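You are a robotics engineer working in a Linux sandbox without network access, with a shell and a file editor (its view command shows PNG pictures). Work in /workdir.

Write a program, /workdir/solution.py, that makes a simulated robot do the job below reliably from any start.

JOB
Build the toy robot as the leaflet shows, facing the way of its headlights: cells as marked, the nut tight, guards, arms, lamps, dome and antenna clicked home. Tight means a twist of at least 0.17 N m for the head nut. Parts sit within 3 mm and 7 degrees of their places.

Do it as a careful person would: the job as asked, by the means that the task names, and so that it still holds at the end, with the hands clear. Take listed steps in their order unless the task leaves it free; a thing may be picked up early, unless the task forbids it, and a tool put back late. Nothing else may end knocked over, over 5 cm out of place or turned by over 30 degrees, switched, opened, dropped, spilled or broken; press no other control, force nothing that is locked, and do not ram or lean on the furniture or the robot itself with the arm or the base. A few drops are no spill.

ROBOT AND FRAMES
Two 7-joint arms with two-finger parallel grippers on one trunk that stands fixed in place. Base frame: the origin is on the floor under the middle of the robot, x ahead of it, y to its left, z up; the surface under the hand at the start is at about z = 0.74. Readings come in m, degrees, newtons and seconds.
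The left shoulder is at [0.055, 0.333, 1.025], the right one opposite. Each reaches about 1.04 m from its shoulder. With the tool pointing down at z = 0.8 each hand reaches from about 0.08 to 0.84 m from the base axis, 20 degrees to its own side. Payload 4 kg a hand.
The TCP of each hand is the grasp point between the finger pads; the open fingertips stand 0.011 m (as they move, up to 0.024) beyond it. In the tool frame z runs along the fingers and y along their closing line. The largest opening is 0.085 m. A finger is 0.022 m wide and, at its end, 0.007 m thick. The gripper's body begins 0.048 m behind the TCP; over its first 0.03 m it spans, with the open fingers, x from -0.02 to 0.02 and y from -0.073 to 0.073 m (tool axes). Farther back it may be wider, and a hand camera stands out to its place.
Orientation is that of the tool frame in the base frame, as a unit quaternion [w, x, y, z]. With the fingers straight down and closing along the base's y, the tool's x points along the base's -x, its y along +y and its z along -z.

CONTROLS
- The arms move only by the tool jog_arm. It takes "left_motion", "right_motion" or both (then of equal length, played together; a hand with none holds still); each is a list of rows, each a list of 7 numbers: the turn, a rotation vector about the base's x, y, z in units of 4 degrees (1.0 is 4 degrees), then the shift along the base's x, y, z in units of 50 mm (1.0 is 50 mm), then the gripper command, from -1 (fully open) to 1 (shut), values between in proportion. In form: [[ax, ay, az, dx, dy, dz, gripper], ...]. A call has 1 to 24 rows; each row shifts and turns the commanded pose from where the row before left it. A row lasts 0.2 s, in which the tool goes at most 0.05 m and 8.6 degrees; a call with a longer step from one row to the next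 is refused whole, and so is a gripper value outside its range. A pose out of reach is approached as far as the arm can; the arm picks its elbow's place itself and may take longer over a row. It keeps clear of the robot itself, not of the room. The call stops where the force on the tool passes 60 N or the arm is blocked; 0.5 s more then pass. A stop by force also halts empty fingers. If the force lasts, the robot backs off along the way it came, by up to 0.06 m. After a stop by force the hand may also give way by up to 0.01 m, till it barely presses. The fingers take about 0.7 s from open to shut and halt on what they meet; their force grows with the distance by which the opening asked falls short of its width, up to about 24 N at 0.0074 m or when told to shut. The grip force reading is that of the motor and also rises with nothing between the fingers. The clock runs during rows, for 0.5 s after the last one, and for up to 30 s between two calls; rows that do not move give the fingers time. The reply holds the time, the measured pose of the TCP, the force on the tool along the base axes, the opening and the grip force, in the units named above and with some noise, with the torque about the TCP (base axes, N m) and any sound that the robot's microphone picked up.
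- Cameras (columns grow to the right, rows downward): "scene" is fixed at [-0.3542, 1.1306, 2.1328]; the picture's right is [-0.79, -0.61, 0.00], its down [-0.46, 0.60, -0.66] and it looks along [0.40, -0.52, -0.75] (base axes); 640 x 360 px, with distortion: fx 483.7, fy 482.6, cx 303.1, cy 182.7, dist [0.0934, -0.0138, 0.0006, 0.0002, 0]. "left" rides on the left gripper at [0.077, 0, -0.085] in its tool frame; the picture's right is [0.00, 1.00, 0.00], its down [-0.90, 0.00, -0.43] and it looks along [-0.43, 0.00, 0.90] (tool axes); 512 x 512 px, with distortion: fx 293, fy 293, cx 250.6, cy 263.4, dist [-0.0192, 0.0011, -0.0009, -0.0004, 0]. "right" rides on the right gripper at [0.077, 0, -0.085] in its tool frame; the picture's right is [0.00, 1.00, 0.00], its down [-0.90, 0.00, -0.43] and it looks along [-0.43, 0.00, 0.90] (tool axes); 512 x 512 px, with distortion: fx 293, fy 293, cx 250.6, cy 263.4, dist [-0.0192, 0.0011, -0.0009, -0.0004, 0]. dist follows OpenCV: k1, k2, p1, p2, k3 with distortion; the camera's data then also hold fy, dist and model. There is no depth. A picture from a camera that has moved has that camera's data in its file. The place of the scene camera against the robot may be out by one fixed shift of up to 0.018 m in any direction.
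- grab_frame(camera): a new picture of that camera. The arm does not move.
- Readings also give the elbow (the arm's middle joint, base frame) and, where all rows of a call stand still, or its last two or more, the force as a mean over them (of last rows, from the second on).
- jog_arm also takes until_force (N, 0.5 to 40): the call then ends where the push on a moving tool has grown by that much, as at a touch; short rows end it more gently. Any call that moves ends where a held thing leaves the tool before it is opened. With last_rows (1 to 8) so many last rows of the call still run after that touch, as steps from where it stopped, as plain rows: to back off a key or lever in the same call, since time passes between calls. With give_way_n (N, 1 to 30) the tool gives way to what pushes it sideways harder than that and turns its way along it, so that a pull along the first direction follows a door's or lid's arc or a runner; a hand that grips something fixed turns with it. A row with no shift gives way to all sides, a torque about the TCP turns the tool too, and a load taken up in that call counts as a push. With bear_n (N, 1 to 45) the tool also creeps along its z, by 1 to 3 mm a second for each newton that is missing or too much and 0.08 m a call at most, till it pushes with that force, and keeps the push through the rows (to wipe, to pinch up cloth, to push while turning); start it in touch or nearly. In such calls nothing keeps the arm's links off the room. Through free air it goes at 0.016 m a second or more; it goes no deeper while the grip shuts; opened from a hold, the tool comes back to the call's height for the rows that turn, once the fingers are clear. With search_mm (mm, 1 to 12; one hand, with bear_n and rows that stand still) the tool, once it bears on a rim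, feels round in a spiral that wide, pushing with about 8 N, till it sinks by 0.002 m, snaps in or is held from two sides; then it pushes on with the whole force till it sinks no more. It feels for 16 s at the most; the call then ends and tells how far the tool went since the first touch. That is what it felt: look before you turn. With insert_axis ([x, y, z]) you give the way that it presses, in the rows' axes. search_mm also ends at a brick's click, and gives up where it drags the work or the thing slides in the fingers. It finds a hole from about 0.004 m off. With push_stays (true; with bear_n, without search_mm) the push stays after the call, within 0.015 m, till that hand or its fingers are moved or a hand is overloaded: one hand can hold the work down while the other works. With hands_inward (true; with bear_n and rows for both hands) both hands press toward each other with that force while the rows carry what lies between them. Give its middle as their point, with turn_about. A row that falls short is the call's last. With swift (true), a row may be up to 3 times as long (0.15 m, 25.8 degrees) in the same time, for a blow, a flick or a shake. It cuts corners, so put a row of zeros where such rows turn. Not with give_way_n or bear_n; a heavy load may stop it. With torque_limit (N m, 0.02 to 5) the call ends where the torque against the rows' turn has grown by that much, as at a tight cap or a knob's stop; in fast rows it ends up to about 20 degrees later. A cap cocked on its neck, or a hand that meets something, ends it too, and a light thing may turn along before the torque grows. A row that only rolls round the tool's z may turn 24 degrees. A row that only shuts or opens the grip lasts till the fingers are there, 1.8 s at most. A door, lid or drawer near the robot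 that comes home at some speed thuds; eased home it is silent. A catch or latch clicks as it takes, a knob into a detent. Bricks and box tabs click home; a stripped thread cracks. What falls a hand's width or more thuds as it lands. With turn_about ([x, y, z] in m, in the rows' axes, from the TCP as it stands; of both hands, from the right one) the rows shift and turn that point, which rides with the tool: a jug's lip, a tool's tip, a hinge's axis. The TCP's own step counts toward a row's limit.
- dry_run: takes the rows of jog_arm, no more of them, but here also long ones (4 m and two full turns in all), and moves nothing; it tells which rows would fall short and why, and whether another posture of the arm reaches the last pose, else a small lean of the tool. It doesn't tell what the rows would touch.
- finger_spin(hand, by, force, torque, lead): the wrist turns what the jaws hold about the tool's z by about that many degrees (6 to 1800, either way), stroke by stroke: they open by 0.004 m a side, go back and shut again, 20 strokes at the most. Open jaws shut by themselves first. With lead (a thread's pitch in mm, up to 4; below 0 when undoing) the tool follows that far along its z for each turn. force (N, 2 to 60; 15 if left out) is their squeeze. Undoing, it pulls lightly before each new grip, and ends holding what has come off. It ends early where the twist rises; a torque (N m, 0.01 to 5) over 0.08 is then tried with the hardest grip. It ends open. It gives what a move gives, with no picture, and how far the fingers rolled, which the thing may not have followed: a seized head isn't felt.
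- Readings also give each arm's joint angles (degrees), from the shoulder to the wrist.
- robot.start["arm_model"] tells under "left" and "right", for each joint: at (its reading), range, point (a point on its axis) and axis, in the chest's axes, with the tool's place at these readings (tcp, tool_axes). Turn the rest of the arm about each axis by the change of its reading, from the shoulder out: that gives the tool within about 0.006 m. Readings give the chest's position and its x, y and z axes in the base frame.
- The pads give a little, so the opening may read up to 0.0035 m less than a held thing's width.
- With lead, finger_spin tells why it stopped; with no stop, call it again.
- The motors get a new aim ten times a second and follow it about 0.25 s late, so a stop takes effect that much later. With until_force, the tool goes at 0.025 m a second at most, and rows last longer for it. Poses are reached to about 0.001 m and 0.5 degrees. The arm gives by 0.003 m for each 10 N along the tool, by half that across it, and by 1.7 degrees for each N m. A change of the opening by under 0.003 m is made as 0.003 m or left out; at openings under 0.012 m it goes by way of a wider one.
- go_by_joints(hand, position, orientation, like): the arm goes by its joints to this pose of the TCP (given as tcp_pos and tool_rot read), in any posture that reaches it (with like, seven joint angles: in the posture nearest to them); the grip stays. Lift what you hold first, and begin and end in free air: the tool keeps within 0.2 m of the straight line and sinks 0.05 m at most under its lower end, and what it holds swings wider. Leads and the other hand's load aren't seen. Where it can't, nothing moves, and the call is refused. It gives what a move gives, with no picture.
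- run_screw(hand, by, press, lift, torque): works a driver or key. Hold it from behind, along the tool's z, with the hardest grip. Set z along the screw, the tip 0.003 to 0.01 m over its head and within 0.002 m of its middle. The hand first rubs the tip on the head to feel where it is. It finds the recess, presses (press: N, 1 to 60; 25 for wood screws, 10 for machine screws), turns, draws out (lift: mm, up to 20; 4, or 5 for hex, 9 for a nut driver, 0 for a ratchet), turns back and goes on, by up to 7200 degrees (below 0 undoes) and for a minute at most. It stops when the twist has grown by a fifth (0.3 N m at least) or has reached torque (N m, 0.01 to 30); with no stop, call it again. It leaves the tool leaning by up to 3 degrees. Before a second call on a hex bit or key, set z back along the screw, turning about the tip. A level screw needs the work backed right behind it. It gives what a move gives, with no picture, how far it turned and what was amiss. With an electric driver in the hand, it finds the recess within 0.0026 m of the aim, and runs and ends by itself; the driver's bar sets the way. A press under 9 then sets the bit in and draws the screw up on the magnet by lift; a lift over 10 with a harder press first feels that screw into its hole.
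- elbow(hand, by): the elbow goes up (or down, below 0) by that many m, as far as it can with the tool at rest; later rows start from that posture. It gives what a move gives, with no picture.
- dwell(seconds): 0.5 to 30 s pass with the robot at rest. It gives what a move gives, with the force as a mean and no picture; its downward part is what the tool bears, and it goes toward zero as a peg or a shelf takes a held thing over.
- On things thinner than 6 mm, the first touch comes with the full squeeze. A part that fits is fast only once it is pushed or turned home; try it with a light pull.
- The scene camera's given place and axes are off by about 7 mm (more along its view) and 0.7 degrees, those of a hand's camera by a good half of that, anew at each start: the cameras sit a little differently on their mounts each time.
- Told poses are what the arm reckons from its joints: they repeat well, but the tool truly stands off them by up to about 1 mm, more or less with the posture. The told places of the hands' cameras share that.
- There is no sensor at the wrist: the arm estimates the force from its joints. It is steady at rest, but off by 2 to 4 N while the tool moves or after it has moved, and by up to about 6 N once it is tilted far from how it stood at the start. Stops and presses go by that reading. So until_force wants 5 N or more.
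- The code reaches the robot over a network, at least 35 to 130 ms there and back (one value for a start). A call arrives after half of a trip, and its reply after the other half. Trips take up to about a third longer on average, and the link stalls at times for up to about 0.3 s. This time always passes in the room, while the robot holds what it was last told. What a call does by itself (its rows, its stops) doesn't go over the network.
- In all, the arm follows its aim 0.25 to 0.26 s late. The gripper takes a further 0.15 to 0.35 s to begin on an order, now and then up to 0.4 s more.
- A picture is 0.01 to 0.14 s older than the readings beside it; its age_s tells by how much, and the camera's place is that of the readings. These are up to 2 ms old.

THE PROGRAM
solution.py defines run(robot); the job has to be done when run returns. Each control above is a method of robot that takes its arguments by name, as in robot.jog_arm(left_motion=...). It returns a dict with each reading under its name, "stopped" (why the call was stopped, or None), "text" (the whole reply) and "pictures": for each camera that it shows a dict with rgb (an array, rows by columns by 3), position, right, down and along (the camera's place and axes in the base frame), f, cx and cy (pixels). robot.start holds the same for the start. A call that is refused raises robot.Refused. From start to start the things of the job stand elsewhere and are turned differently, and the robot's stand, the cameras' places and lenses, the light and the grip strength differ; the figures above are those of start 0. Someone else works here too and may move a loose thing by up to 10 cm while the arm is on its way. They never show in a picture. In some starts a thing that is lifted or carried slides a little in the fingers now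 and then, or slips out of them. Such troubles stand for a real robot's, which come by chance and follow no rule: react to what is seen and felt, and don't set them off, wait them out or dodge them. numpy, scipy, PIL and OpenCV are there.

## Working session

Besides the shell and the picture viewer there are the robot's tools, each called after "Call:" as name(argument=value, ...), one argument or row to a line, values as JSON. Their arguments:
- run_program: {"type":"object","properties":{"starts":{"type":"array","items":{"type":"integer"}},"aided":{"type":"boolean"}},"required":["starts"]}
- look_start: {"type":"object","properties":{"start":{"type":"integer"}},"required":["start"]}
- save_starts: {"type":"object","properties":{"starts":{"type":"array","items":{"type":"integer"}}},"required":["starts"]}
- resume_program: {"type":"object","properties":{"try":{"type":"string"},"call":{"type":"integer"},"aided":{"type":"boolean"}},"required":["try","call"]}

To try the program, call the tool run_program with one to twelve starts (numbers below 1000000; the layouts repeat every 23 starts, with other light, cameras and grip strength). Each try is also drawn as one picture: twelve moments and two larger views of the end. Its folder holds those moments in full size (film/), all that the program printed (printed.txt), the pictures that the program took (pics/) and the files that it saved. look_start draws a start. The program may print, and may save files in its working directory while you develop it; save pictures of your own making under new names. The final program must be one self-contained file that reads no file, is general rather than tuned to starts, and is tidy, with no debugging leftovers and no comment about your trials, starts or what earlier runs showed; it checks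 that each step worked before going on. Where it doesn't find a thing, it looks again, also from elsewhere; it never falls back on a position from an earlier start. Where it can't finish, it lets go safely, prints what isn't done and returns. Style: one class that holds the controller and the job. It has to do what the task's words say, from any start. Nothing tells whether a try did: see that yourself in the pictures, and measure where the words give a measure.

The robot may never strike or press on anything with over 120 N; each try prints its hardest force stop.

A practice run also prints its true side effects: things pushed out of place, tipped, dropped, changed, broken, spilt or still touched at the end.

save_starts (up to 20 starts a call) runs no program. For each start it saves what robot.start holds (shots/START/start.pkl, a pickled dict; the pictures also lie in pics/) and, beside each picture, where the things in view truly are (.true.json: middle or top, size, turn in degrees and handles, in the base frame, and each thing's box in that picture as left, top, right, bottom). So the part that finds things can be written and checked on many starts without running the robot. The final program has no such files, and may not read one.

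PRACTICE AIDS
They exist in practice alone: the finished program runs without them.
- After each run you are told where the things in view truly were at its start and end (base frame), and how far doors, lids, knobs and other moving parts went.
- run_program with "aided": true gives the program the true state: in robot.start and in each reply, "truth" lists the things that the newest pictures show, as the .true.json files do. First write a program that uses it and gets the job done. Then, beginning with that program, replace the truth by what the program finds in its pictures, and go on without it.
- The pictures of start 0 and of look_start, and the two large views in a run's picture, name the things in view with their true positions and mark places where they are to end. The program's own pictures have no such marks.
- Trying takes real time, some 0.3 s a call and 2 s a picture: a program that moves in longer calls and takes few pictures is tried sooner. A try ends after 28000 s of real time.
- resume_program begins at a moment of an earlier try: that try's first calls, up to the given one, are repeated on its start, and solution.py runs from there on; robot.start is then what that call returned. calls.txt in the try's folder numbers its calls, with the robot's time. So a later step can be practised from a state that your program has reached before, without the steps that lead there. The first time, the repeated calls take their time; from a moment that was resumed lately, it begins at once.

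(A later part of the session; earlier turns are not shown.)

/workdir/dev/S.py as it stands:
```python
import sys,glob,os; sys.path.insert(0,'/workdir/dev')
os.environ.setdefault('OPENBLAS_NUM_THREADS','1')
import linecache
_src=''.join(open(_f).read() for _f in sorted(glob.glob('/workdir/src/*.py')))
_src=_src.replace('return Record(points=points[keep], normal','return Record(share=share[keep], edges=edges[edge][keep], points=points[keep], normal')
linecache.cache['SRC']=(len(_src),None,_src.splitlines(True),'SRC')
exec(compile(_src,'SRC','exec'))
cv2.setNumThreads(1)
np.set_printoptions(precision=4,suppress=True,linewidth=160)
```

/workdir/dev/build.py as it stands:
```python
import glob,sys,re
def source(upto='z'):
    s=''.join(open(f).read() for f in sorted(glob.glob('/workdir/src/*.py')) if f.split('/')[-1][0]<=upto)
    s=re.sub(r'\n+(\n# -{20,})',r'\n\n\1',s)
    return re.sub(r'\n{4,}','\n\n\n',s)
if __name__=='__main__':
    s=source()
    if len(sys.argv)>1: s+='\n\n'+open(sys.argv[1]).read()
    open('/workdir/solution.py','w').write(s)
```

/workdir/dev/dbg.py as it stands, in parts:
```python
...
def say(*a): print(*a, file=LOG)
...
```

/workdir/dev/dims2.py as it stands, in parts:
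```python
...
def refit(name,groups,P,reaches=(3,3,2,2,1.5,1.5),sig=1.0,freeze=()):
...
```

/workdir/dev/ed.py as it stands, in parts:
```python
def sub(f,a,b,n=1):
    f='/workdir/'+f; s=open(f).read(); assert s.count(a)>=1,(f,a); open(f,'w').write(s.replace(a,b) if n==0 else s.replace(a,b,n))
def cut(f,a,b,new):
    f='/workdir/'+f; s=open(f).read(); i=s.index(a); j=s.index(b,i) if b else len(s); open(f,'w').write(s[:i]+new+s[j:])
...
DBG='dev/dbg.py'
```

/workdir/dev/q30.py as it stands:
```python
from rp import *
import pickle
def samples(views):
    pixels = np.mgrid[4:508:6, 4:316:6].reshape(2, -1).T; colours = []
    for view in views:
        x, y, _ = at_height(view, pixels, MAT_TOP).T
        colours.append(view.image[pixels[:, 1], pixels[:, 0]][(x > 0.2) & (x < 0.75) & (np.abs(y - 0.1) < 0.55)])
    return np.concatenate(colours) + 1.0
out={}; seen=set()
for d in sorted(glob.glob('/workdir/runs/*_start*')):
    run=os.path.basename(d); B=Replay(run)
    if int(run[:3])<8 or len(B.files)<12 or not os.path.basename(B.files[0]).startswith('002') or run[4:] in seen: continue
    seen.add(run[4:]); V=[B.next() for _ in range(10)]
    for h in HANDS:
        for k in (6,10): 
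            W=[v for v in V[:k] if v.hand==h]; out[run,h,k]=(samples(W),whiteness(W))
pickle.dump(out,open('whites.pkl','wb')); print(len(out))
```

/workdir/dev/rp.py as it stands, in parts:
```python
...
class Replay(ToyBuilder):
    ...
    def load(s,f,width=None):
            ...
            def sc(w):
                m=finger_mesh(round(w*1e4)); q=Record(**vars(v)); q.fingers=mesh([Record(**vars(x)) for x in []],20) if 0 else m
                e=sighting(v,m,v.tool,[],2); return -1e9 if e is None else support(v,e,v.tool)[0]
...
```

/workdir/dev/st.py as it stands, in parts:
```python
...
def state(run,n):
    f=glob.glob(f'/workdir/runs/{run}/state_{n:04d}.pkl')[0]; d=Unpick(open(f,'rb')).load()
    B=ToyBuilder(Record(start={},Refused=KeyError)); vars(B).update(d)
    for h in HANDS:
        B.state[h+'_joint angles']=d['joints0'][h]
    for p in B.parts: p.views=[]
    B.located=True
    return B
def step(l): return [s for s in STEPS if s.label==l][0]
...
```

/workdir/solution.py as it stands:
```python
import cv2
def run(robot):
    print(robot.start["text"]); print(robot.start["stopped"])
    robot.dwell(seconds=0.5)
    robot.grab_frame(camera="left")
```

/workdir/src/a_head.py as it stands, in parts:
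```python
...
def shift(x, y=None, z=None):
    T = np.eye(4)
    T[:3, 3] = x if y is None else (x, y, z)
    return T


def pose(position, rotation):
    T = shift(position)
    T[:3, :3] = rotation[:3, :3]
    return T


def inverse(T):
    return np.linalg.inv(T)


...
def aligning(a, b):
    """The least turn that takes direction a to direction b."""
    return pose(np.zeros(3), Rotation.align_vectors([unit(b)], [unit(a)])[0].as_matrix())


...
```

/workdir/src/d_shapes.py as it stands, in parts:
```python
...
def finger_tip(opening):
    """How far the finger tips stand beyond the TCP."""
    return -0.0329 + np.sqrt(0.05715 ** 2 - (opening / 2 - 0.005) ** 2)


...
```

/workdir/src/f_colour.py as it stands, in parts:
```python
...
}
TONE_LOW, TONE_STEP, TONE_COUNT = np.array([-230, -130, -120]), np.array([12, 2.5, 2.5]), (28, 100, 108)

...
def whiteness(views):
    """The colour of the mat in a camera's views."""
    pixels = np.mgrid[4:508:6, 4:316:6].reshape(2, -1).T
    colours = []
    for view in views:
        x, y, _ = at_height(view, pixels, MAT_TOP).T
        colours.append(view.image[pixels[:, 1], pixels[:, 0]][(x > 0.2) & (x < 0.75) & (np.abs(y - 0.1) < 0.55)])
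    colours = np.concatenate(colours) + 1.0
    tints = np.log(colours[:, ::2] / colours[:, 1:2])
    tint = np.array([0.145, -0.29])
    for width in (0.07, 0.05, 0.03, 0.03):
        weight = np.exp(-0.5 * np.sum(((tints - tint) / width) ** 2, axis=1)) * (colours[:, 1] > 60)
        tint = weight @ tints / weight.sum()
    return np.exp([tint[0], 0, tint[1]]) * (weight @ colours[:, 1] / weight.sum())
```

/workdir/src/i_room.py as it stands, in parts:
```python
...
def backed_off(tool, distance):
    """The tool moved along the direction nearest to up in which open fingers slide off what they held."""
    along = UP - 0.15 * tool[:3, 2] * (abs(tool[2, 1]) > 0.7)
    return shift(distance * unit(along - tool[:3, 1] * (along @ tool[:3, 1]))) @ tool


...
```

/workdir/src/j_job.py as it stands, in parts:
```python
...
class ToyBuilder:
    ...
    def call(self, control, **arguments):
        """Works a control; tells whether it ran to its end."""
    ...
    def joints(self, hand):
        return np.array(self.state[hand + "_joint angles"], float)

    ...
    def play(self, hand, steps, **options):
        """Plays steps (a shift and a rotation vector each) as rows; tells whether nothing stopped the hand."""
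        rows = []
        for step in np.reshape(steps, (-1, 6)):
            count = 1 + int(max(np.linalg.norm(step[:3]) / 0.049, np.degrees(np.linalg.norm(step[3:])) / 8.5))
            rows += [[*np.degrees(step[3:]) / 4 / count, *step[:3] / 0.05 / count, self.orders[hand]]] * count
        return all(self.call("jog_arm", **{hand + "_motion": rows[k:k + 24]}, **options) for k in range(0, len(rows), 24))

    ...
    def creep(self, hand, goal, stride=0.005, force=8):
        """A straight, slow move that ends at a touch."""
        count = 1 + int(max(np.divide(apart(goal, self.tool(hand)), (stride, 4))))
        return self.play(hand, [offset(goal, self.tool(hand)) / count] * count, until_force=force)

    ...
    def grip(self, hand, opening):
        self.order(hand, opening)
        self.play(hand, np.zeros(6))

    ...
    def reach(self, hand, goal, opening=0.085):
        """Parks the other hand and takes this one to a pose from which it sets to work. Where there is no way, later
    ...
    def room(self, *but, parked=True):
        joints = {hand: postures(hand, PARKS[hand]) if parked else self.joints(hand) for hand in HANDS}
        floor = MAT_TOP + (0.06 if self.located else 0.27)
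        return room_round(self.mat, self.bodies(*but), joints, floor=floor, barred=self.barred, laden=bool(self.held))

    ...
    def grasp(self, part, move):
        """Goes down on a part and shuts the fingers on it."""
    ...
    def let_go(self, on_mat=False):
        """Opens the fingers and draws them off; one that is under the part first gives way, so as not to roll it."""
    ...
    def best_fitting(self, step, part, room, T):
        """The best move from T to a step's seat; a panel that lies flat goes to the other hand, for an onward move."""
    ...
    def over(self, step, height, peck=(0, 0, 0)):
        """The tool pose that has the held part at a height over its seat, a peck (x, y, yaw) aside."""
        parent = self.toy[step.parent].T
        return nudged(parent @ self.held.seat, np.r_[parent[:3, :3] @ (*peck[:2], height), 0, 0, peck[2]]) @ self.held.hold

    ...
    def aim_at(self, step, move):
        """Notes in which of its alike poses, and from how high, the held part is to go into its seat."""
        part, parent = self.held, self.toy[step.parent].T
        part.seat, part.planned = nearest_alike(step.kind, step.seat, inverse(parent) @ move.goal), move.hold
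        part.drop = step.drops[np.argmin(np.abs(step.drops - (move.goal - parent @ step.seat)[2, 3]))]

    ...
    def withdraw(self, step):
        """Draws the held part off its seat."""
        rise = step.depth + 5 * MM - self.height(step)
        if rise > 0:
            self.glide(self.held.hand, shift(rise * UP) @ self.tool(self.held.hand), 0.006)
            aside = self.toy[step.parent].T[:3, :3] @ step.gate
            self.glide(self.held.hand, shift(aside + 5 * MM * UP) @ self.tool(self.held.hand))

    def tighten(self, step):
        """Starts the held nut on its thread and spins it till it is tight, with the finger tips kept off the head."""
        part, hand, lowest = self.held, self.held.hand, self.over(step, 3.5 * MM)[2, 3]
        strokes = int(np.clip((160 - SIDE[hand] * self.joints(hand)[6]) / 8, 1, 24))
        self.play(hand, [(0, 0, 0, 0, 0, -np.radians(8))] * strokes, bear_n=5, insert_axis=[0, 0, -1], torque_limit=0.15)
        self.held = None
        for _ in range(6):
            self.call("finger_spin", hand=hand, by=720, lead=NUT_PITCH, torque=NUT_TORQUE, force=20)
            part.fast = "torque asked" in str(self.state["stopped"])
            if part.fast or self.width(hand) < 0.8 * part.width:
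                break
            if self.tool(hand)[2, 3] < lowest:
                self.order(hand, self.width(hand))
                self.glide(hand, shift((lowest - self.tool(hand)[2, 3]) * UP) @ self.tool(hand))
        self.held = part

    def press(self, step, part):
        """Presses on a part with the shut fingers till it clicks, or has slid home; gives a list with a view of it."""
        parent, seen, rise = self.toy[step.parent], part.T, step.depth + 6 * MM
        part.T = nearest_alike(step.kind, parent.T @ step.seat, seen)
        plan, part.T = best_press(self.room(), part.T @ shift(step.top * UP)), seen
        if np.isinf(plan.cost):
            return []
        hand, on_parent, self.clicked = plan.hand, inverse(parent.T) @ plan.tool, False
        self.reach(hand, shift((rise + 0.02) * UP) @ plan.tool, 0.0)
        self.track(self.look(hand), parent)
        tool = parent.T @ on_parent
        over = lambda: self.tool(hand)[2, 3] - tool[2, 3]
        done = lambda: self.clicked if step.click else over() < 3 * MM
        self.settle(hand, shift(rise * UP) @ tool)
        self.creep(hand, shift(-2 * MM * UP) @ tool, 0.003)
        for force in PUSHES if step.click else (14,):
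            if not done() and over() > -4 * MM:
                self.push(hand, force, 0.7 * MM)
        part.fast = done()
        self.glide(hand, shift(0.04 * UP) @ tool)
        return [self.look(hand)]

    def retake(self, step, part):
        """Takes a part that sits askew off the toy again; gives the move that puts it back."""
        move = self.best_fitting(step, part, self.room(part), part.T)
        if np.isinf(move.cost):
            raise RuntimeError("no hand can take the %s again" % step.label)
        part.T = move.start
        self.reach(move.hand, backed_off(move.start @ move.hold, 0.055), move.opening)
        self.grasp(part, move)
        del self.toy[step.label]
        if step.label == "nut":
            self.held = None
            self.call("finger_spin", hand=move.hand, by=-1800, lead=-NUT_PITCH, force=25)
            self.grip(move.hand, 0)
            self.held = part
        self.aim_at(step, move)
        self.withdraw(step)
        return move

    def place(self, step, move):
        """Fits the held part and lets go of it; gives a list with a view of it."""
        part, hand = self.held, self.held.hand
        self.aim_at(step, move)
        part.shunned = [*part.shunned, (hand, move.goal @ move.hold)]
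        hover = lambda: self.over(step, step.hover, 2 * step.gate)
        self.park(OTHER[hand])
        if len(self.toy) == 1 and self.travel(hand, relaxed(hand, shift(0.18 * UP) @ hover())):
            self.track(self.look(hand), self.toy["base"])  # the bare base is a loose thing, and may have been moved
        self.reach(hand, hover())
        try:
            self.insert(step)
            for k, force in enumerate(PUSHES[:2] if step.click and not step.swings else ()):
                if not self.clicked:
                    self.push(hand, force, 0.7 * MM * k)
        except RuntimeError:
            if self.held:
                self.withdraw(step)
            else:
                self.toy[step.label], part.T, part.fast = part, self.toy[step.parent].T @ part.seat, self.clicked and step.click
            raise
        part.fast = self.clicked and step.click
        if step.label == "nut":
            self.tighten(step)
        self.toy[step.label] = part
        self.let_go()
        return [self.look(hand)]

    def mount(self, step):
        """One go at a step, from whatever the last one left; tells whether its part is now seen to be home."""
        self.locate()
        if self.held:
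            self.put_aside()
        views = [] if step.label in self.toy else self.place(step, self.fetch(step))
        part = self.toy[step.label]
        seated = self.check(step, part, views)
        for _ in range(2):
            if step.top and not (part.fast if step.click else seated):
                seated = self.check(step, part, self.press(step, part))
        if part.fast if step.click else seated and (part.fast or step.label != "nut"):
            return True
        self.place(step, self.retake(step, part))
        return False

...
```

```bash
cd /workdir/dev; for r in 012_start100 019_start140 024_start217 025_start230; do ls ../runs/$r/pics | grep png | head -8 | tr '\n' ' '; echo; done; ls ../shots | wc -l
sed -i "s/ or not os.path.basename(B.files\[0\]).startswith('002')/ or int(run[:3]) in (9,14,15,16,17,18,21,23,26)/" q30.py; ./py q30.py
cat > q32.py <<'EOF'
from S import *
import pickle,time
D=pickle.load(open('whites.pkl','rb'))
def new(colours):
    colours=colours[colours[:,1]>60]
    tints = np.log(colours[:, ::2] / colours[:, 1:2])
    near = lambda tint, width: np.exp(-0.5 * np.sum(((tints - tint) / width) ** 2, axis=1))
    C=tints[::1+len(tints)//300]; sc=np.array([near(t,.03).sum()*near(t+WOOD,.04).sum() for t in C]); tint=C[np.argmax(sc)]
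    far=np.linalg.norm(C-tint,axis=1)>.12; ratio=sc[far].max()/sc.max()
    for _ in range(3):
        weight=near(tint,.03); tint=weight@tints/weight.sum()
    w=tint+WOOD
    for _ in range(6):
        k=near(w,.04); w=k@tints/k.sum()
    return tint,weight@colours[:,1]/weight.sum(),ratio,w-tint,weight.mean(),k.mean()
WOOD=np.array([.15,-.2]); R=[]
for key,(c,old) in D.items():
    t,g,ratio,d,m,w=new(c); o=np.log(old[::2]/old[1]); R.append([*t,g,ratio,*d,m,w])
    if np.abs(t-o).max()>.01 or ratio>.2: print(key,'old',o.round(3),round(old[1]),'new',t.round(3),round(g),'ratio %.2f'%ratio,d.round(2))
R=np.array(R); print(np.percentile(R,[0,2,50,98,100],axis=0).round(3))
EOF
./py q32.py
```

```text
000_left.png 000_right.png 000_scene.png 005_left.png 012_right.png 018_right.png 027_left.png 032_left.png 
000_left.png 000_right.png 000_scene.png 008_left.png 013_right.png 017_right.png 023_left.png 029_left.png 
000_left.png 000_right.png 000_scene.png 002_left.png 004_right.png 012_left.png 018_right.png 023_right.png 
000_left.png 000_right.png 000_scene.png 002_left.png 004_right.png 014_left.png 019_right.png 022_right.png 
35
('022_start187', 'right', 10) old [ 0.119 -0.282] 135 new [ 0.119 -0.282] 135 ratio 0.21 [ 0.15 -0.19]
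('022_start192', 'right', 6) old [ 0.144 -0.306] 127 new [ 0.144 -0.306] 128 ratio 0.24 [ 0.15 -0.2 ]
('022_start192', 'right', 10) old [ 0.141 -0.305] 128 new [ 0.141 -0.305] 128 ratio 0.26 [ 0.15 -0.2 ]
('022_start204', 'right', 6) old [ 0.129 -0.289] 154 new [ 0.129 -0.289] 154 ratio 0.22 [ 0.16 -0.2 ]
('022_start204', 'right', 10) old [ 0.131 -0.292] 149 new [ 0.131 -0.292] 149 ratio 0.28 [ 0.15 -0.2 ]
('024_start214', 'right', 6) old [ 0.13  -0.285] 147 new [ 0.13  -0.285] 147 ratio 0.21 [ 0.15 -0.19]
('025_start233', 'right', 10) old [ 0.128 -0.317] 133 new [ 0.128 -0.317] 133 ratio 0.23 [ 0.15 -0.2 ]
('025_start250', 'left', 6) old [ 0.111 -0.374] 128 new [-0.043 -0.183] 132 ratio 0.05 [ 0.15 -0.19]
('025_start250', 'left', 10) old [ 0.111 -0.376] 127 new [-0.04  -0.185] 124 ratio 0.11 [ 0.15 -0.19]
('025_start250', 'right', 10) old [ 0.13  -0.301] 137 new [ 0.13  -0.301] 137 ratio 0.27 [ 0.15 -0.2 ]
[[ -0.043  -0.342 113.183   0.031   0.129  -0.21    0.25    0.069]
 [  0.049  -0.335 115.592   0.049   0.13   -0.207   0.295   0.102]
 [  0.132  -0.292 134.18    0.112   0.142  -0.191   0.394   0.198]
 [  0.196  -0.243 163.762   0.242   0.162  -0.185   0.519   0.256]
 [  0.203  -0.183 169.718   0.277   0.164  -0.182   0.567   0.304]]Traceback (most recent call last):
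  File "/workdir/dev/q30.py", line 16, in <module>
    W=[v for v in V[:k] if v.hand==h]; out[run,h,k]=(samples(W),whiteness(W))
                                                     ~~~~~~~^^^
  File "/workdir/dev/q30.py", line 8, in samples
    return np.concatenate(colours) + 1.0
           ~~~~~~~~~~~~~~^^^^^^^^^
ValueError: need at least one array to concatenate
```

```bash
cd /workdir/dev; sed -i 's/V=\[B.next() for _ in range(10)\]/V=[B.next() for _ in range(10)]\n    if len({v.hand for v in V[:6]})<2: continue/' q30.py; cat > e5.py <<'EOF'
from ed import *
cut(F,'''    colours = np.concatenate(colours) + 1.0
''','''    return np.exp([tint[0], 0, tint[1]])''','''    colours = np.concatenate(colours) + 1.0
    colours = colours[colours[:, 1] > 0.45 * np.median(colours[:, 1])]
    tints = np.log(colours[:, ::2] / colours[:, 1:2])
    near = lambda tint, width: np.exp(-0.5 * np.sum(((tints - tint) / width) ** 2, axis=1))
    tint = max(tints[::1 + len(tints) // 300], key=lambda tint: near(tint, 0.03).sum() * near(tint + WOOD_TINT, 0.04).sum())
    for _ in range(3):
        weight = near(tint, 0.03)
        tint = weight @ tints / weight.sum()
''')
sub(F,'''    """The colour of the mat in a camera's views."""''','''    """The colour of the mat in a camera's views: whatever the cast, it is a common tint with the wood's beside it."""''')
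sub(F,'''TONE_LOW, TONE_STEP, TONE_COUNT = np''','''WOOD_TINT = np.array([0.145, -0.195])  # the logarithms of the wood's red and blue over its green, against the mat's
TONE_LOW, TONE_STEP, TONE_COUNT = np''')
EOF
cat ed.py; ./py q30.py; cp whites.pkl whites_old.pkl; python e5.py; sed -n '/^def whiteness/,$p' ../src/f_colour.py; ./py q30.py; ./py q32.py | tail -22 | cut -c1-150; ./py -c "
import pickle,numpy as np
a,b=[pickle.load(open(f,'rb')) for f in ('whites_old.pkl','whites.pkl')]
d={k:np.abs(np.log(a[k][1]/b[k][1])).max() for k in a}; print(len(d),sorted(d.items(),key=lambda x:-x[1])[:6])"
```

```text
def sub(f,a,b,n=1):
    f='/workdir/'+f; s=open(f).read(); assert s.count(a)>=1,(f,a); open(f,'w').write(s.replace(a,b) if n==0 else s.replace(a,b,n))
def cut(f,a,b,new):
    f='/workdir/'+f; s=open(f).read(); i=s.index(a); j=s.index(b,i) if b else len(s); open(f,'w').write(s[:i]+new+s[j:])
A,Bk,C,D,Er,F,G,H,I,J=['src/'+n+'.py' for n in 'a_head b_kin c_mesh d_shapes e_render f_colour g_fit h_find i_room j_job'.split()]
DBG='dev/dbg.py'
336
def whiteness(views):
    """The colour of the mat in a camera's views: whatever the cast, it is a common tint with the wood's beside it."""
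    pixels = np.mgrid[4:508:6, 4:316:6].reshape(2, -1).T
    colours = []
    for view in views:
        x, y, _ = at_height(view, pixels, MAT_TOP).T
        colours.append(view.image[pixels[:, 1], pixels[:, 0]][(x > 0.2) & (x < 0.75) & (np.abs(y - 0.1) < 0.55)])
    colours = np.concatenate(colours) + 1.0
    colours = colours[colours[:, 1] > 0.45 * np.median(colours[:, 1])]
    tints = np.log(colours[:, ::2] / colours[:, 1:2])
    near = lambda tint, width: np.exp(-0.5 * np.sum(((tints - tint) / width) ** 2, axis=1))
    tint = max(tints[::1 + len(tints) // 300], key=lambda tint: near(tint, 0.03).sum() * near(tint + WOOD_TINT, 0.04).sum())
    for _ in range(3):
        weight = near(tint, 0.03)
        tint = weight @ tints / weight.sum()
    return np.exp([tint[0], 0, tint[1]]) * (weight @ colours[:, 1] / weight.sum())
336
('012_start112', 'right', 6) old [ 0.155 -0.301] 138 new [ 0.155 -0.301] 138 ratio 0.37 [ 0.16 -0.19]
('012_start112', 'right', 10) old [ 0.155 -0.302] 140 new [ 0.155 -0.302] 140 ratio 0.46 [ 0.15 -0.19]
('012_start95', 'right', 10) old [ 0.188 -0.316] 141 new [ 0.188 -0.316] 141 ratio 0.27 [ 0.14 -0.2 ]
('012_start98', 'left', 10) old [ 0.154 -0.295] 120 new [ 0.154 -0.295] 120 ratio 0.21 [ 0.14 -0.18]
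('013_start117', 'right', 10) old [ 0.168 -0.336] 130 new [ 0.168 -0.336] 130 ratio 0.44 [ 0.15 -0.2 ]
('019_start141', 'right', 10) old [ 0.147 -0.257] 128 new [ 0.147 -0.257] 128 ratio 0.24 [ 0.14 -0.2 ]
('019_start146', 'right', 10) old [ 0.131 -0.303] 131 new [ 0.131 -0.303] 131 ratio 0.21 [ 0.15 -0.2 ]
('019_start158', 'right', 6) old [ 0.1   -0.262] 123 new [ 0.1   -0.262] 124 ratio 0.26 [ 0.16 -0.2 ]
('019_start158', 'right', 10) old [ 0.103 -0.266] 119 new [ 0.103 -0.266] 119 ratio 0.38 [ 0.15 -0.2 ]
('022_start187', 'right', 10) old [ 0.119 -0.282] 135 new [ 0.119 -0.282] 135 ratio 0.21 [ 0.15 -0.19]
('022_start192', 'right', 6) old [ 0.144 -0.306] 127 new [ 0.144 -0.306] 128 ratio 0.24 [ 0.15 -0.2 ]
('022_start192', 'right', 10) old [ 0.141 -0.305] 128 new [ 0.141 -0.305] 128 ratio 0.26 [ 0.15 -0.2 ]
('022_start204', 'right', 6) old [ 0.129 -0.289] 153 new [ 0.129 -0.289] 154 ratio 0.22 [ 0.16 -0.2 ]
('022_start204', 'right', 10) old [ 0.131 -0.292] 149 new [ 0.131 -0.292] 149 ratio 0.28 [ 0.15 -0.2 ]
('024_start214', 'right', 6) old [ 0.13  -0.285] 147 new [ 0.13  -0.285] 147 ratio 0.21 [ 0.15 -0.19]
('025_start233', 'right', 10) old [ 0.128 -0.317] 133 new [ 0.128 -0.317] 133 ratio 0.23 [ 0.15 -0.2 ]
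('025_start250', 'right', 10) old [ 0.13  -0.301] 137 new [ 0.13  -0.301] 137 ratio 0.27 [ 0.15 -0.2 ]
[[ -0.043  -0.371 100.28    0.031   0.125  -0.21    0.25    0.061]
 [  0.048  -0.336 113.004   0.049   0.13   -0.206   0.293   0.095]
 [  0.134  -0.295 132.023   0.108   0.142  -0.191   0.399   0.199]
 [  0.193  -0.243 159.207   0.27    0.159  -0.184   0.533   0.282]
 [  0.265  -0.183 169.718   0.463   0.164  -0.179   0.627   0.314]]
336 [(('025_start250', 'left', 6), np.float64(0.21957739962031358)), (('025_start250', 'left', 10), np.float64(0.17137282786558217)), (('012_start108', 'right', 6), np.float64(0.029085533085466013)), (('010_start53', 'right', 10), np.float64(0.009429400748500051)), (('019_start158', 'right', 6), np.float64(0.00931818308392289)), (('011_start69', 'left', 6), np.float64(0.007548399858679166))]
```

```bash
cd /workdir/dev; cat > q33.py <<'EOF'
from S import *
import pickle
D=pickle.load(open('whites.pkl','rb')); R=[]
for key,(colours,w) in D.items():
    colours = colours[colours[:, 1] > 0.45 * np.median(colours[:, 1])]
    tints = np.log(colours[:, ::2] / colours[:, 1:2]); near = lambda tint, width: np.exp(-0.5 * np.sum(((tints - tint) / width) ** 2, axis=1))
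    C=tints[::1+len(tints)//300]; a,b=np.array([(near(t,.03).sum(),near(t+WOOD_TINT,.04).sum()) for t in C]).T
    far=np.linalg.norm(C-np.log(w[::2]/w[1]),axis=1)>.12
    R.append([(s[far].max()/s[~far].max())**(1/(p+q)) for p,q in ((1,1),(2,1),(3,1),(1,0)) for s in [a**p*b**q]])
print(np.percentile(R,[50,90,99,100],axis=0).round(2))
EOF
./py q33.py
```

```text
[[0.36 0.25 0.22 0.4 ]
 [0.46 0.3  0.27 0.59]
 [0.67 0.38 0.35 0.74]
 [0.74 0.46 0.39 0.91]]
```

```bash
cd /workdir/dev; cat > e6.py <<'EOF'
from ed import *
sub(F,"near(tint, 0.03).sum() * near(tint + WOOD_TINT","near(tint, 0.03).sum() ** 3 * near(tint + WOOD_TINT")
cut(J,'    def tighten(self, step):','    def press(self, step, part):','''    def tighten(self, step):
        """Starts the held nut on its thread and spins it till it is tight. The fingers wander as they work, so
        between spins they are set upright again, round the nut and off the head."""
        part, hand, grasping = self.held, self.held.hand, self.over(step, 3.5 * MM)
        tips = shift(finger_tip(part.width) * UP)
        strokes = int(np.clip((160 - SIDE[hand] * self.joints(hand)[6]) / 8, 1, 24))
        self.play(hand, [(0, 0, 0, 0, 0, -np.radians(8))] * strokes, bear_n=5, insert_axis=[0, 0, -1], torque_limit=0.15)
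        self.held = None
        for _ in range(6):
            self.call("finger_spin", hand=hand, by=720, lead=NUT_PITCH, torque=NUT_TORQUE, force=20)
            part.fast = "torque asked" in str(self.state["stopped"])
            if part.fast:
                break
            self.grip(hand, part.width + 13 * MM)
            tool = self.tool(hand)
            place = np.r_[(tool @ tips)[:2, 3], (grasping @ tips)[2, 3]]
            self.creep(hand, pose(place, aligning(tool[:3, 2], -UP) @ tool) @ inverse(tips))
        self.held = part

''')
cut(J,'    def retake(self, step, part):','    def place(self, step, move):','''    def refit(self, step, part):
        """Takes hold of a part that isn't home and fits it anew. The nut may be on its thread, so it isn't lifted."""
        move = self.best_fitting(step, part, self.room(part), part.T)
        if np.isinf(move.cost):
            raise RuntimeError("no hand can take the %s again" % step.label)
        part.T = move.start
        self.reach(move.hand, backed_off(move.start @ move.hold, 0.055), move.opening)
        self.grasp(part, move)
        self.aim_at(step, move)
        if step.label == "nut":
            self.tighten(step)
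            self.let_go()
        else:
            del self.toy[step.label]
            self.withdraw(step)
            self.place(step, move)

''')
sub(J,"        self.place(step, self.retake(step, part))\n","        self.refit(step, part)\n")
sub(DBG,'''    def retake(self, step, part):
        say('  RETAKE'); return super().retake(step, part)''','''    def refit(self, step, part):
        say('  RETAKE'); return super().refit(step, part)''')
EOF
python e6.py; grep -n "def finger_tip" -A6 ../src/*.py; cd ../runs; for d in 02[24]_*; do grep -h finger_spin $d/log.txt | sed -E 's/.* z=([0-9.]+).*rolled: ([0-9.]+).*/\1(\2)/' | tr '\n' ' '; grep -h "take nut" $d/log.txt | tail -1 | sed -E 's/.*(lean [0-9/]+).*(tip.*)/\1 \2/' | tr '\n' ' '; grep -A4 "take nut" $d/log.txt | grep held | tail -1; done
```

```text
../src/d_shapes.py:169:def finger_tip(opening):
../src/d_shapes.py-170-    """How far the finger tips stand beyond the TCP."""
../src/d_shapes.py-171-    return -0.0329 + np.sqrt(0.05715 ** 2 - (opening / 2 - 0.005) ** 2)
../src/d_shapes.py-172-
../src/d_shapes.py-173-
../src/d_shapes.py-174-SHAPES = {name: mesh(pieces) for name, pieces in {
../src/d_shapes.py-175-    "base": base_pieces(), "guard": guard_pieces(), "cell": cell_pieces(), "cover": cover_pieces(),
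994.0(720.0) 991.8(720.0) 992.1(720.0) 992.1(2.0) lean 0/0 tip [0. 0. 8.]     v62 held [-0.6 0.0 -0.7 | 0.4 2.5 0.0] m=1.03 n=178
993.6(720.0) 993.5(720.0) 992.7(663.0) lean 0/0 tip [0. 0. 8.]     v67 held [0.3 -0.0 0.6 | -0.5 -2.0 -0.1] m=1.08 n=183
993.6(720.0) 992.1(720.0) 993.4(564.0) lean 0/0 tip [0. 0. 8.]     v60 held [0.1 -0.2 0.3 | -0.2 0.8 -0.4] m=1.11 n=203
993.8(720.0) 992.3(720.0) 991.5(720.0) 992.8(2.0) lean 1/0 tip [0. 0. 8.]     v76 held [-0.1 -0.1 -0.2 | 0.2 1.4 0.3] m=1.08 n=190
993.8(720.0) 992.6(720.0) 991.2(683.0) lean 1/0 tip [0. 0. 8.]     v60 held [-0.8 -0.1 -0.3 | 0.4 0.6 0.3] m=1.04 n=196
994.5(720.0) 993.6(720.0) 992.4(542.0) lean 1/0 tip [0. 0. 8.]     v62 held [-0.4 -0.1 -0.6 | 0.7 0.7 -0.3] m=0.94 n=194
995.0(720.0) 993.5(720.0) 992.8(660.0) lean 0/0 tip [0. 0. 9.]     v61 held [0.5 -0.0 0.4 | -0.7 -1.3 -0.2] m=1.09 n=175
992.2(720.0) 991.1(720.0) 990.6(682.0) lean 1/0 tip [0. 0. 8.]     v70 held [-0.2 -0.1 -1.0 | 0.1 -0.2 0.0] m=1.04 n=189
993.8(720.0) 993.6(720.0) 993.5(530.0) lean 0/0 tip [0. 0. 9.]     v62 held [0.2 -0.1 -0.4 | -0.2 -1.1 0.2] m=0.99 n=197
993.5(720.0) 992.1(720.0) 991.6(631.0) lean 1/0 tip [0. 0. 8.]     v77 held [-0.8 -0.1 -0.7 | 0.6 0.6 0.1] m=1.07 n=185
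997.7(720.0) 996.5(720.0) 995.5(682.0) lean 1/0 tip [-0.  0. 11.]     v60 held [-0.6 -0.2 -0.4 | 0.8 1.3 0.8] m=1.05 n=203
992.9(720.0) 989.9(720.0) 991.8(720.0) 993.0(11.0) lean 1/0 tip [0. 0. 8.]     v62 held [0.1 -0.0 -0.8 | -0.1 0.8 0.4] m=1.03 n=197
995.4(720.0) 994.9(720.0) 995.2(687.0) lean 1/0 tip [0. 0. 8.]     v61 held [0.1 -0.0 0.1 | -0.1 2.3 -0.1] m=0.97 n=200
993.3(720.0) 991.2(720.0) 990.1(683.0) lean 2/0 tip [0. 0. 8.]     v61 held [0.2 -0.1 -1.2 | -0.1 1.2 -0.2] m=1.10 n=185
993.3(720.0) 992.2(720.0) 991.4(607.0) lean 0/0 tip [0. 0. 8.]     v63 held [-0.2 -0.1 0.7 | 0.7 2.3 -0.4] m=0.98 n=201
992.3(720.0) 991.4(720.0) 991.2(536.0) lean 1/0 tip [0. 0. 8.]     v65 held [0.3 -0.1 -1.2 | 0.8 -0.9 0.7] m=0.92 n=200
994.5(720.0) 991.8(720.0) 991.4(720.0) 993.3(17.0) lean 0/0 tip [0. 0. 8.]     v65 held [0.1 -0.1 0.2 | 0.2 -0.0 0.0] m=0.75 n=203
993.4(720.0) 990.8(720.0) 991.5(687.0) lean 2/0 tip [0. 0. 8.]     v64 held [0.2 0.1 -0.4 | -0.0 1.0 -0.9] m=1.03 n=202
994.1(720.0) 992.1(720.0) 992.4(614.0) lean 1/0 tip [0. 0. 8.]     v62 held [-0.3 0.2 -0.6 | -0.1 0.9 -0.2] m=0.98 n=184
992.7(720.0) 990.9(720.0) 990.2(663.0) lean 1/1 tip [0. 0. 8.]     v70 held [-0.5 -0.1 -0.6 | -1.4 -1.1 -0.3] m=1.03 n=182
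995.0(720.0) 994.4(720.0) 993.6(526.0) lean 13/0 tip [0. 0. 8.]     v60 held [-0.1 -0.1 -0.1 | 1.2 1.7 0.0] m=1.00 n=193
993.6(720.0) 993.1(720.0) 992.5(720.0) 992.7(2.0) lean 0/0 tip [0. 0. 8.]     v66 held [-0.5 0.0 -0.1 | 0.0 -2.8 0.1] m=1.05 n=193
993.5(720.0) 992.0(720.0) 992.5(614.0) lean 1/0 tip [0. 0. 8.]     v66 held [0.4 0.0 -0.9 | 0.6 -0.7 -0.7] m=0.96 n=199
993.2(720.0) 991.9(720.0) 991.6(683.0) lean 0/0 tip [0. 0. 8.]     v58 held [-1.0 0.1 -0.8 | 0.2 0.2 -0.1] m=0.82 n=185
```

```bash
cd /workdir/dev; python build.py; python lint.py | tail -8; wc -l ../solution.py; diff ../old/solution_025.py ../solution.py
```

```text
unused local rest in lambda
unused local view in hand_over
unused globals ['kind_of', 'run']
classes ['ToyBuilder']
unused method __init__
fields never read []
self attrs never set []
longest line 145 lines 2431
2431 ../solution.py
671a672
> WOOD_TINT = np.array([0.145, -0.195])  # the logarithms of the wood's red and blue over its green, against the mat's
705c706
<     """The colour of the mat in a camera's views."""
---
>     """The colour of the mat in a camera's views: whatever the cast, it is a common tint with the wood's beside it."""
711a713
>     colours = colours[colours[:, 1] > 0.45 * np.median(colours[:, 1])]
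713,715c715,718
<     tint = np.array([0.145, -0.29])
<     for width in (0.07, 0.05, 0.03, 0.03):
<         weight = np.exp(-0.5 * np.sum(((tints - tint) / width) ** 2, axis=1)) * (colours[:, 1] > 60)
---
>     near = lambda tint, width: np.exp(-0.5 * np.sum(((tints - tint) / width) ** 2, axis=1))
>     tint = max(tints[::1 + len(tints) // 300], key=lambda tint: near(tint, 0.03).sum() ** 3 * near(tint + WOOD_TINT, 0.04).sum())
>     for _ in range(3):
>         weight = near(tint, 0.03)
2287,2288c2290,2293
<         """Starts the held nut on its thread and spins it till it is tight, with the finger tips kept off the head."""
<         part, hand, lowest = self.held, self.held.hand, self.over(step, 3.5 * MM)[2, 3]
---
>         """Starts the held nut on its thread and spins it till it is tight. The fingers wander as they work, so
>         between spins they are set upright again, round the nut and off the head."""
>         part, hand, grasping = self.held, self.held.hand, self.over(step, 3.5 * MM)
>         tips = shift(finger_tip(part.width) * UP)
2295c2300
<             if part.fast or self.width(hand) < 0.8 * part.width:
---
>             if part.fast:
2297,2299c2302,2305
<             if self.tool(hand)[2, 3] < lowest:
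<                 self.order(hand, self.width(hand))
<                 self.glide(hand, shift((lowest - self.tool(hand)[2, 3]) * UP) @ self.tool(hand))
---
>             self.grip(hand, part.width + 13 * MM)
>             tool = self.tool(hand)
>             place = np.r_[(tool @ tips)[:2, 3], (grasping @ tips)[2, 3]]
>             self.creep(hand, pose(place, aligning(tool[:3, 2], -UP) @ tool) @ inverse(tips))
2324,2325c2330,2331
<     def retake(self, step, part):
<         """Takes a part that sits askew off the toy again; gives the move that puts it back."""
---
>     def refit(self, step, part):
>         """Takes hold of a part that isn't home and fits it anew. The nut may be on its thread, so it isn't lifted."""
2332,2337d2337
<         del self.toy[step.label]
<         if step.label == "nut":
<             self.held = None
<             self.call("finger_spin", hand=move.hand, by=-1800, lead=-NUT_PITCH, force=25)
<             self.grip(move.hand, 0)
<             self.held = part
2339,2340c2339,2345
<         self.withdraw(step)
<         return move
---
>         if step.label == "nut":
>             self.tighten(step)
>             self.let_go()
>         else:
>             del self.toy[step.label]
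>             self.withdraw(step)
>             self.place(step, move)
2383c2388
<         self.place(step, self.retake(step, part))
---
>         self.refit(step, part)
```

```bash
cd /workdir; sed -n 2180,2431p solution.py
```

```text
        part, giver, onward = self.held, move.hand, move.onward
        self.reach(giver, move.goal @ aligning(onward.hold[:3, 2], -UP) @ part.hold)
        self.regard_held(self.look(giver))
        if not self.travel(onward.hand, part.T @ onward.hold @ shift(-0.13 * UP), onward.opening):
            raise RuntimeError("the hands found no way to meet")
        view = self.look(onward.hand)
        fits = [judged(part.kind.shape, T, certainty(0.002, 2), [view], []) for T in part.T @ PANEL_TURNS]
        best = np.argmax([found.score for found in fits])
        if lead_of(fits[best], fits[:1]) > 1.5:
            part.hold = inverse(PANEL_TURNS[best]) @ part.hold
            raise RuntimeError("the panel is held by the wrong end")
        self.grasp(part, onward)
        self.grip(giver, move.opening)
        self.glide(giver, self.tool(giver) @ shift(-0.12 * UP))
        return onward

    def fetch(self, step):
        """Takes a part for a step, by way of the mat if it can't go on the toy as it lies; gives the move."""
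        for _ in range(4):
            plans = []
            for part in self.loose(step.kind):
                if part.T is None:
                    self.recover(part)
                self.study(part)
                plans.append((self.best_fitting(step, part, self.room(part), part.T), part))
            move, part = min(plans, key=lambda plan: plan[0].cost)
            detour, room = Record(cost=np.inf), self.room(part)
            if move.cost > 6.5:
                onward = lambda T: self.best_fitting(step, part, room, T).cost
                detour = best_stopover(part, room, free_spot(self.room()), side_of(step.seat), move.cost, onward)
            if np.isfinite(detour.cost):
                self.take(part, detour)
                part.shunned = []
                self.set_down(detour.goal)
            elif np.isfinite(move.cost):
                self.take(part, move)
                return self.hand_over(move) if hasattr(move, "onward") else move
            else:
                self.drag(part)
                break
        raise RuntimeError("no hand can fit the %s as it lies" % step.label)

    def over(self, step, height, peck=(0, 0, 0)):
        """The tool pose that has the held part at a height over its seat, a peck (x, y, yaw) aside."""
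        parent = self.toy[step.parent].T
        return nudged(parent @ self.held.seat, np.r_[parent[:3, :3] @ (*peck[:2], height), 0, 0, peck[2]]) @ self.held.hold

    def height(self, step):
        """How high the held part is over its seat."""
        return ((self.tool(self.held.hand) - self.over(step, 0)) @ inverse(self.held.hold))[2, 3]

    def aim_at(self, step, move):
        """Notes in which of its alike poses, and from how high, the held part is to go into its seat."""
        part, parent = self.held, self.toy[step.parent].T
        part.seat, part.planned = nearest_alike(step.kind, step.seat, inverse(parent) @ move.goal), move.hold
        part.drop = step.drops[np.argmin(np.abs(step.drops - (move.goal - parent @ step.seat)[2, 3]))]

    def align(self, step, doubt=False):
        """Measures the held part and the toy in one picture, and makes sure that the hand still has room at the seat."""
        part, view = self.held, self.look(self.held.hand)
        self.regard_held(view, doubt)
        self.track(view, self.toy[step.parent])
        if np.any(np.greater(apart(part.hold, part.planned), (3 * MM, 4))):
            drops = step.drops[step.drops >= part.drop]
            tools = np.array([self.over(step, drop + 2 * MM) for drop in drops])
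            drops = drops[np.isfinite(crowding(self.room(part), [(hand_points(part.width), (np.inf,))], tools))]
            if not len(drops):
                raise RuntimeError("the %s has shifted too far in the fingers" % part.kind.name)
            part.drop = drops[0]

    def lower(self, step, peck):
        """Lowers the held part till it is in its seat or meets something. An arm swings in the fingers instead of
        pushing back, so its entry is seen, not felt."""
        hand, drop = self.held.hand, self.held.drop
        floor, probe = drop or -1.5 * MM, (3.5 if step.swings else 6) * MM
        entered = max(min(self.height(step) - 2 * MM, step.depth) - probe, floor)
        for stage, (target, stride, force) in enumerate(((entered, 0.002, 6), (drop + 4 * MM, 0.005, 12), (floor, 0.002, 8))):
            if target < self.height(step) - 0.3 * MM:
                self.creep(hand, self.over(step, target, peck), stride, force)
            if step.swings and stage == 0:
                self.align(step, doubt=True)
            if self.height(step) > target + 1.8 * MM:
                return

    def insert(self, step):
        """Lowers the held part into its seat, feeling round for the way if it meets a rim."""
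        hand, height = self.held.hand, step.depth
        self.align(step)
        if step.gate.any():
            self.glide(hand, self.over(step, height + 5 * MM, step.gate))
        sight = (inverse(self.toy[step.parent].T) @ self.tool(hand) @ MOUNT)[:, 2]
        for peck in moved(turn(2, bearing(sight)), PECKS):
            self.settle(hand, self.over(step, height + 3 * MM))
            self.align(step)
            self.settle(hand, self.over(step, height + 2 * MM, peck))
            self.lower(step, peck)
            if self.height(step) < self.held.drop + step.proud:
                return
            height = self.height(step) if self.height(step) < step.depth - 8 * MM else step.depth
        raise RuntimeError("the %s did not go in" % step.label)

    def withdraw(self, step):
        """Draws the held part off its seat."""
        rise = step.depth + 5 * MM - self.height(step)
        if rise > 0:
            self.glide(self.held.hand, shift(rise * UP) @ self.tool(self.held.hand), 0.006)
            aside = self.toy[step.parent].T[:3, :3] @ step.gate
            self.glide(self.held.hand, shift(aside + 5 * MM * UP) @ self.tool(self.held.hand))

    def tighten(self, step):
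        """Starts the held nut on its thread and spins it till it is tight. The fingers wander as they work, so
        between spins they are set upright again, round the nut and off the head."""
        part, hand, grasping = self.held, self.held.hand, self.over(step, 3.5 * MM)
        tips = shift(finger_tip(part.width) * UP)
        strokes = int(np.clip((160 - SIDE[hand] * self.joints(hand)[6]) / 8, 1, 24))
        self.play(hand, [(0, 0, 0, 0, 0, -np.radians(8))] * strokes, bear_n=5, insert_axis=[0, 0, -1], torque_limit=0.15)
        self.held = None
        for _ in range(6):
            self.call("finger_spin", hand=hand, by=720, lead=NUT_PITCH, torque=NUT_TORQUE, force=20)
            part.fast = "torque asked" in str(self.state["stopped"])
            if part.fast:
                break
            self.grip(hand, part.width + 13 * MM)
            tool = self.tool(hand)
            place = np.r_[(tool @ tips)[:2, 3], (grasping @ tips)[2, 3]]
            self.creep(hand, pose(place, aligning(tool[:3, 2], -UP) @ tool) @ inverse(tips))
        self.held = part

    def press(self, step, part):
        """Presses on a part with the shut fingers till it clicks, or has slid home; gives a list with a view of it."""
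        parent, seen, rise = self.toy[step.parent], part.T, step.depth + 6 * MM
        part.T = nearest_alike(step.kind, parent.T @ step.seat, seen)
        plan, part.T = best_press(self.room(), part.T @ shift(step.top * UP)), seen
        if np.isinf(plan.cost):
            return []
        hand, on_parent, self.clicked = plan.hand, inverse(parent.T) @ plan.tool, False
        self.reach(hand, shift((rise + 0.02) * UP) @ plan.tool, 0.0)
        self.track(self.look(hand), parent)
        tool = parent.T @ on_parent
        over = lambda: self.tool(hand)[2, 3] - tool[2, 3]
        done = lambda: self.clicked if step.click else over() < 3 * MM
        self.settle(hand, shift(rise * UP) @ tool)
        self.creep(hand, shift(-2 * MM * UP) @ tool, 0.003)
        for force in PUSHES if step.click else (14,):
            if not done() and over() > -4 * MM:
                self.push(hand, force, 0.7 * MM)
        part.fast = done()
        self.glide(hand, shift(0.04 * UP) @ tool)
        return [self.look(hand)]

    def refit(self, step, part):
        """Takes hold of a part that isn't home and fits it anew. The nut may be on its thread, so it isn't lifted."""
        move = self.best_fitting(step, part, self.room(part), part.T)
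        if np.isinf(move.cost):
            raise RuntimeError("no hand can take the %s again" % step.label)
        part.T = move.start
        self.reach(move.hand, backed_off(move.start @ move.hold, 0.055), move.opening)
        self.grasp(part, move)
        self.aim_at(step, move)
        if step.label == "nut":
            self.tighten(step)
            self.let_go()
        else:
            del self.toy[step.label]
            self.withdraw(step)
            self.place(step, move)

    def place(self, step, move):
        """Fits the held part and lets go of it; gives a list with a view of it."""
        part, hand = self.held, self.held.hand
        self.aim_at(step, move)
        part.shunned = [*part.shunned, (hand, move.goal @ move.hold)]
        hover = lambda: self.over(step, step.hover, 2 * step.gate)
        self.park(OTHER[hand])
        if len(self.toy) == 1 and self.travel(hand, relaxed(hand, shift(0.18 * UP) @ hover())):
            self.track(self.look(hand), self.toy["base"])  # the bare base is a loose thing, and may have been moved
        self.reach(hand, hover())
        try:
            self.insert(step)
            for k, force in enumerate(PUSHES[:2] if step.click and not step.swings else ()):
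                if not self.clicked:
                    self.push(hand, force, 0.7 * MM * k)
        except RuntimeError:
            if self.held:
                self.withdraw(step)
            else:
                self.toy[step.label], part.T, part.fast = part, self.toy[step.parent].T @ part.seat, self.clicked and step.click
            raise
        part.fast = self.clicked and step.click
        if step.label == "nut":
            self.tighten(step)
        self.toy[step.label] = part
        self.let_go()
        return [self.look(hand)]

    def mount(self, step):
        """One go at a step, from whatever the last one left; tells whether its part is now seen to be home."""
        self.locate()
        if self.held:
            self.put_aside()
        views = [] if step.label in self.toy else self.place(step, self.fetch(step))
        part = self.toy[step.label]
        seated = self.check(step, part, views)
        for _ in range(2):
            if step.top and not (part.fast if step.click else seated):
                seated = self.check(step, part, self.press(step, part))
        if part.fast if step.click else seated and (part.fast or step.label != "nut"):
            return True
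        self.refit(step, part)
        return False

    def persist(self, label, attempt, *arguments):
        """Makes attempts till one succeeds; tells whether one did."""
        self.barred = []
        for _ in range(TRIES):
            try:
                if attempt(*arguments):
                    return True
            except self.setbacks as setback:
                print("%s: %s" % (label, setback))
        return False

    def clear_away(self):
        """Sets down what is held and takes both hands away from the toy."""
        for _ in range(2):
            if self.held:
                with contextlib.suppress(*self.setbacks):
                    self.put_aside()
        if self.held:
            with contextlib.suppress(*self.setbacks):
                self.creep(self.held.hand, shift(-0.35 * UP) @ self.tool(self.held.hand))
                self.let_go()
        for hand in HANDS * 2:
            self.park(hand)

    def build(self):
        """Does the job; gives the labels of the steps that are not done."""
        remaining = list(STEPS)
        for again in (True, False) if self.persist("survey", self.survey) else ():
            while remaining and self.persist(remaining[0].label, self.mount, remaining[0]):
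                del remaining[0]
            if remaining or not again:
                break
            with contextlib.suppress(*self.setbacks):
                remaining = self.review()
        self.clear_away()
        return [step.label for step in remaining]


def run(robot):
    remaining = ToyBuilder(robot).build()
    print("Not done: " + ", ".join(remaining) if remaining else "The toy robot is built.")
```

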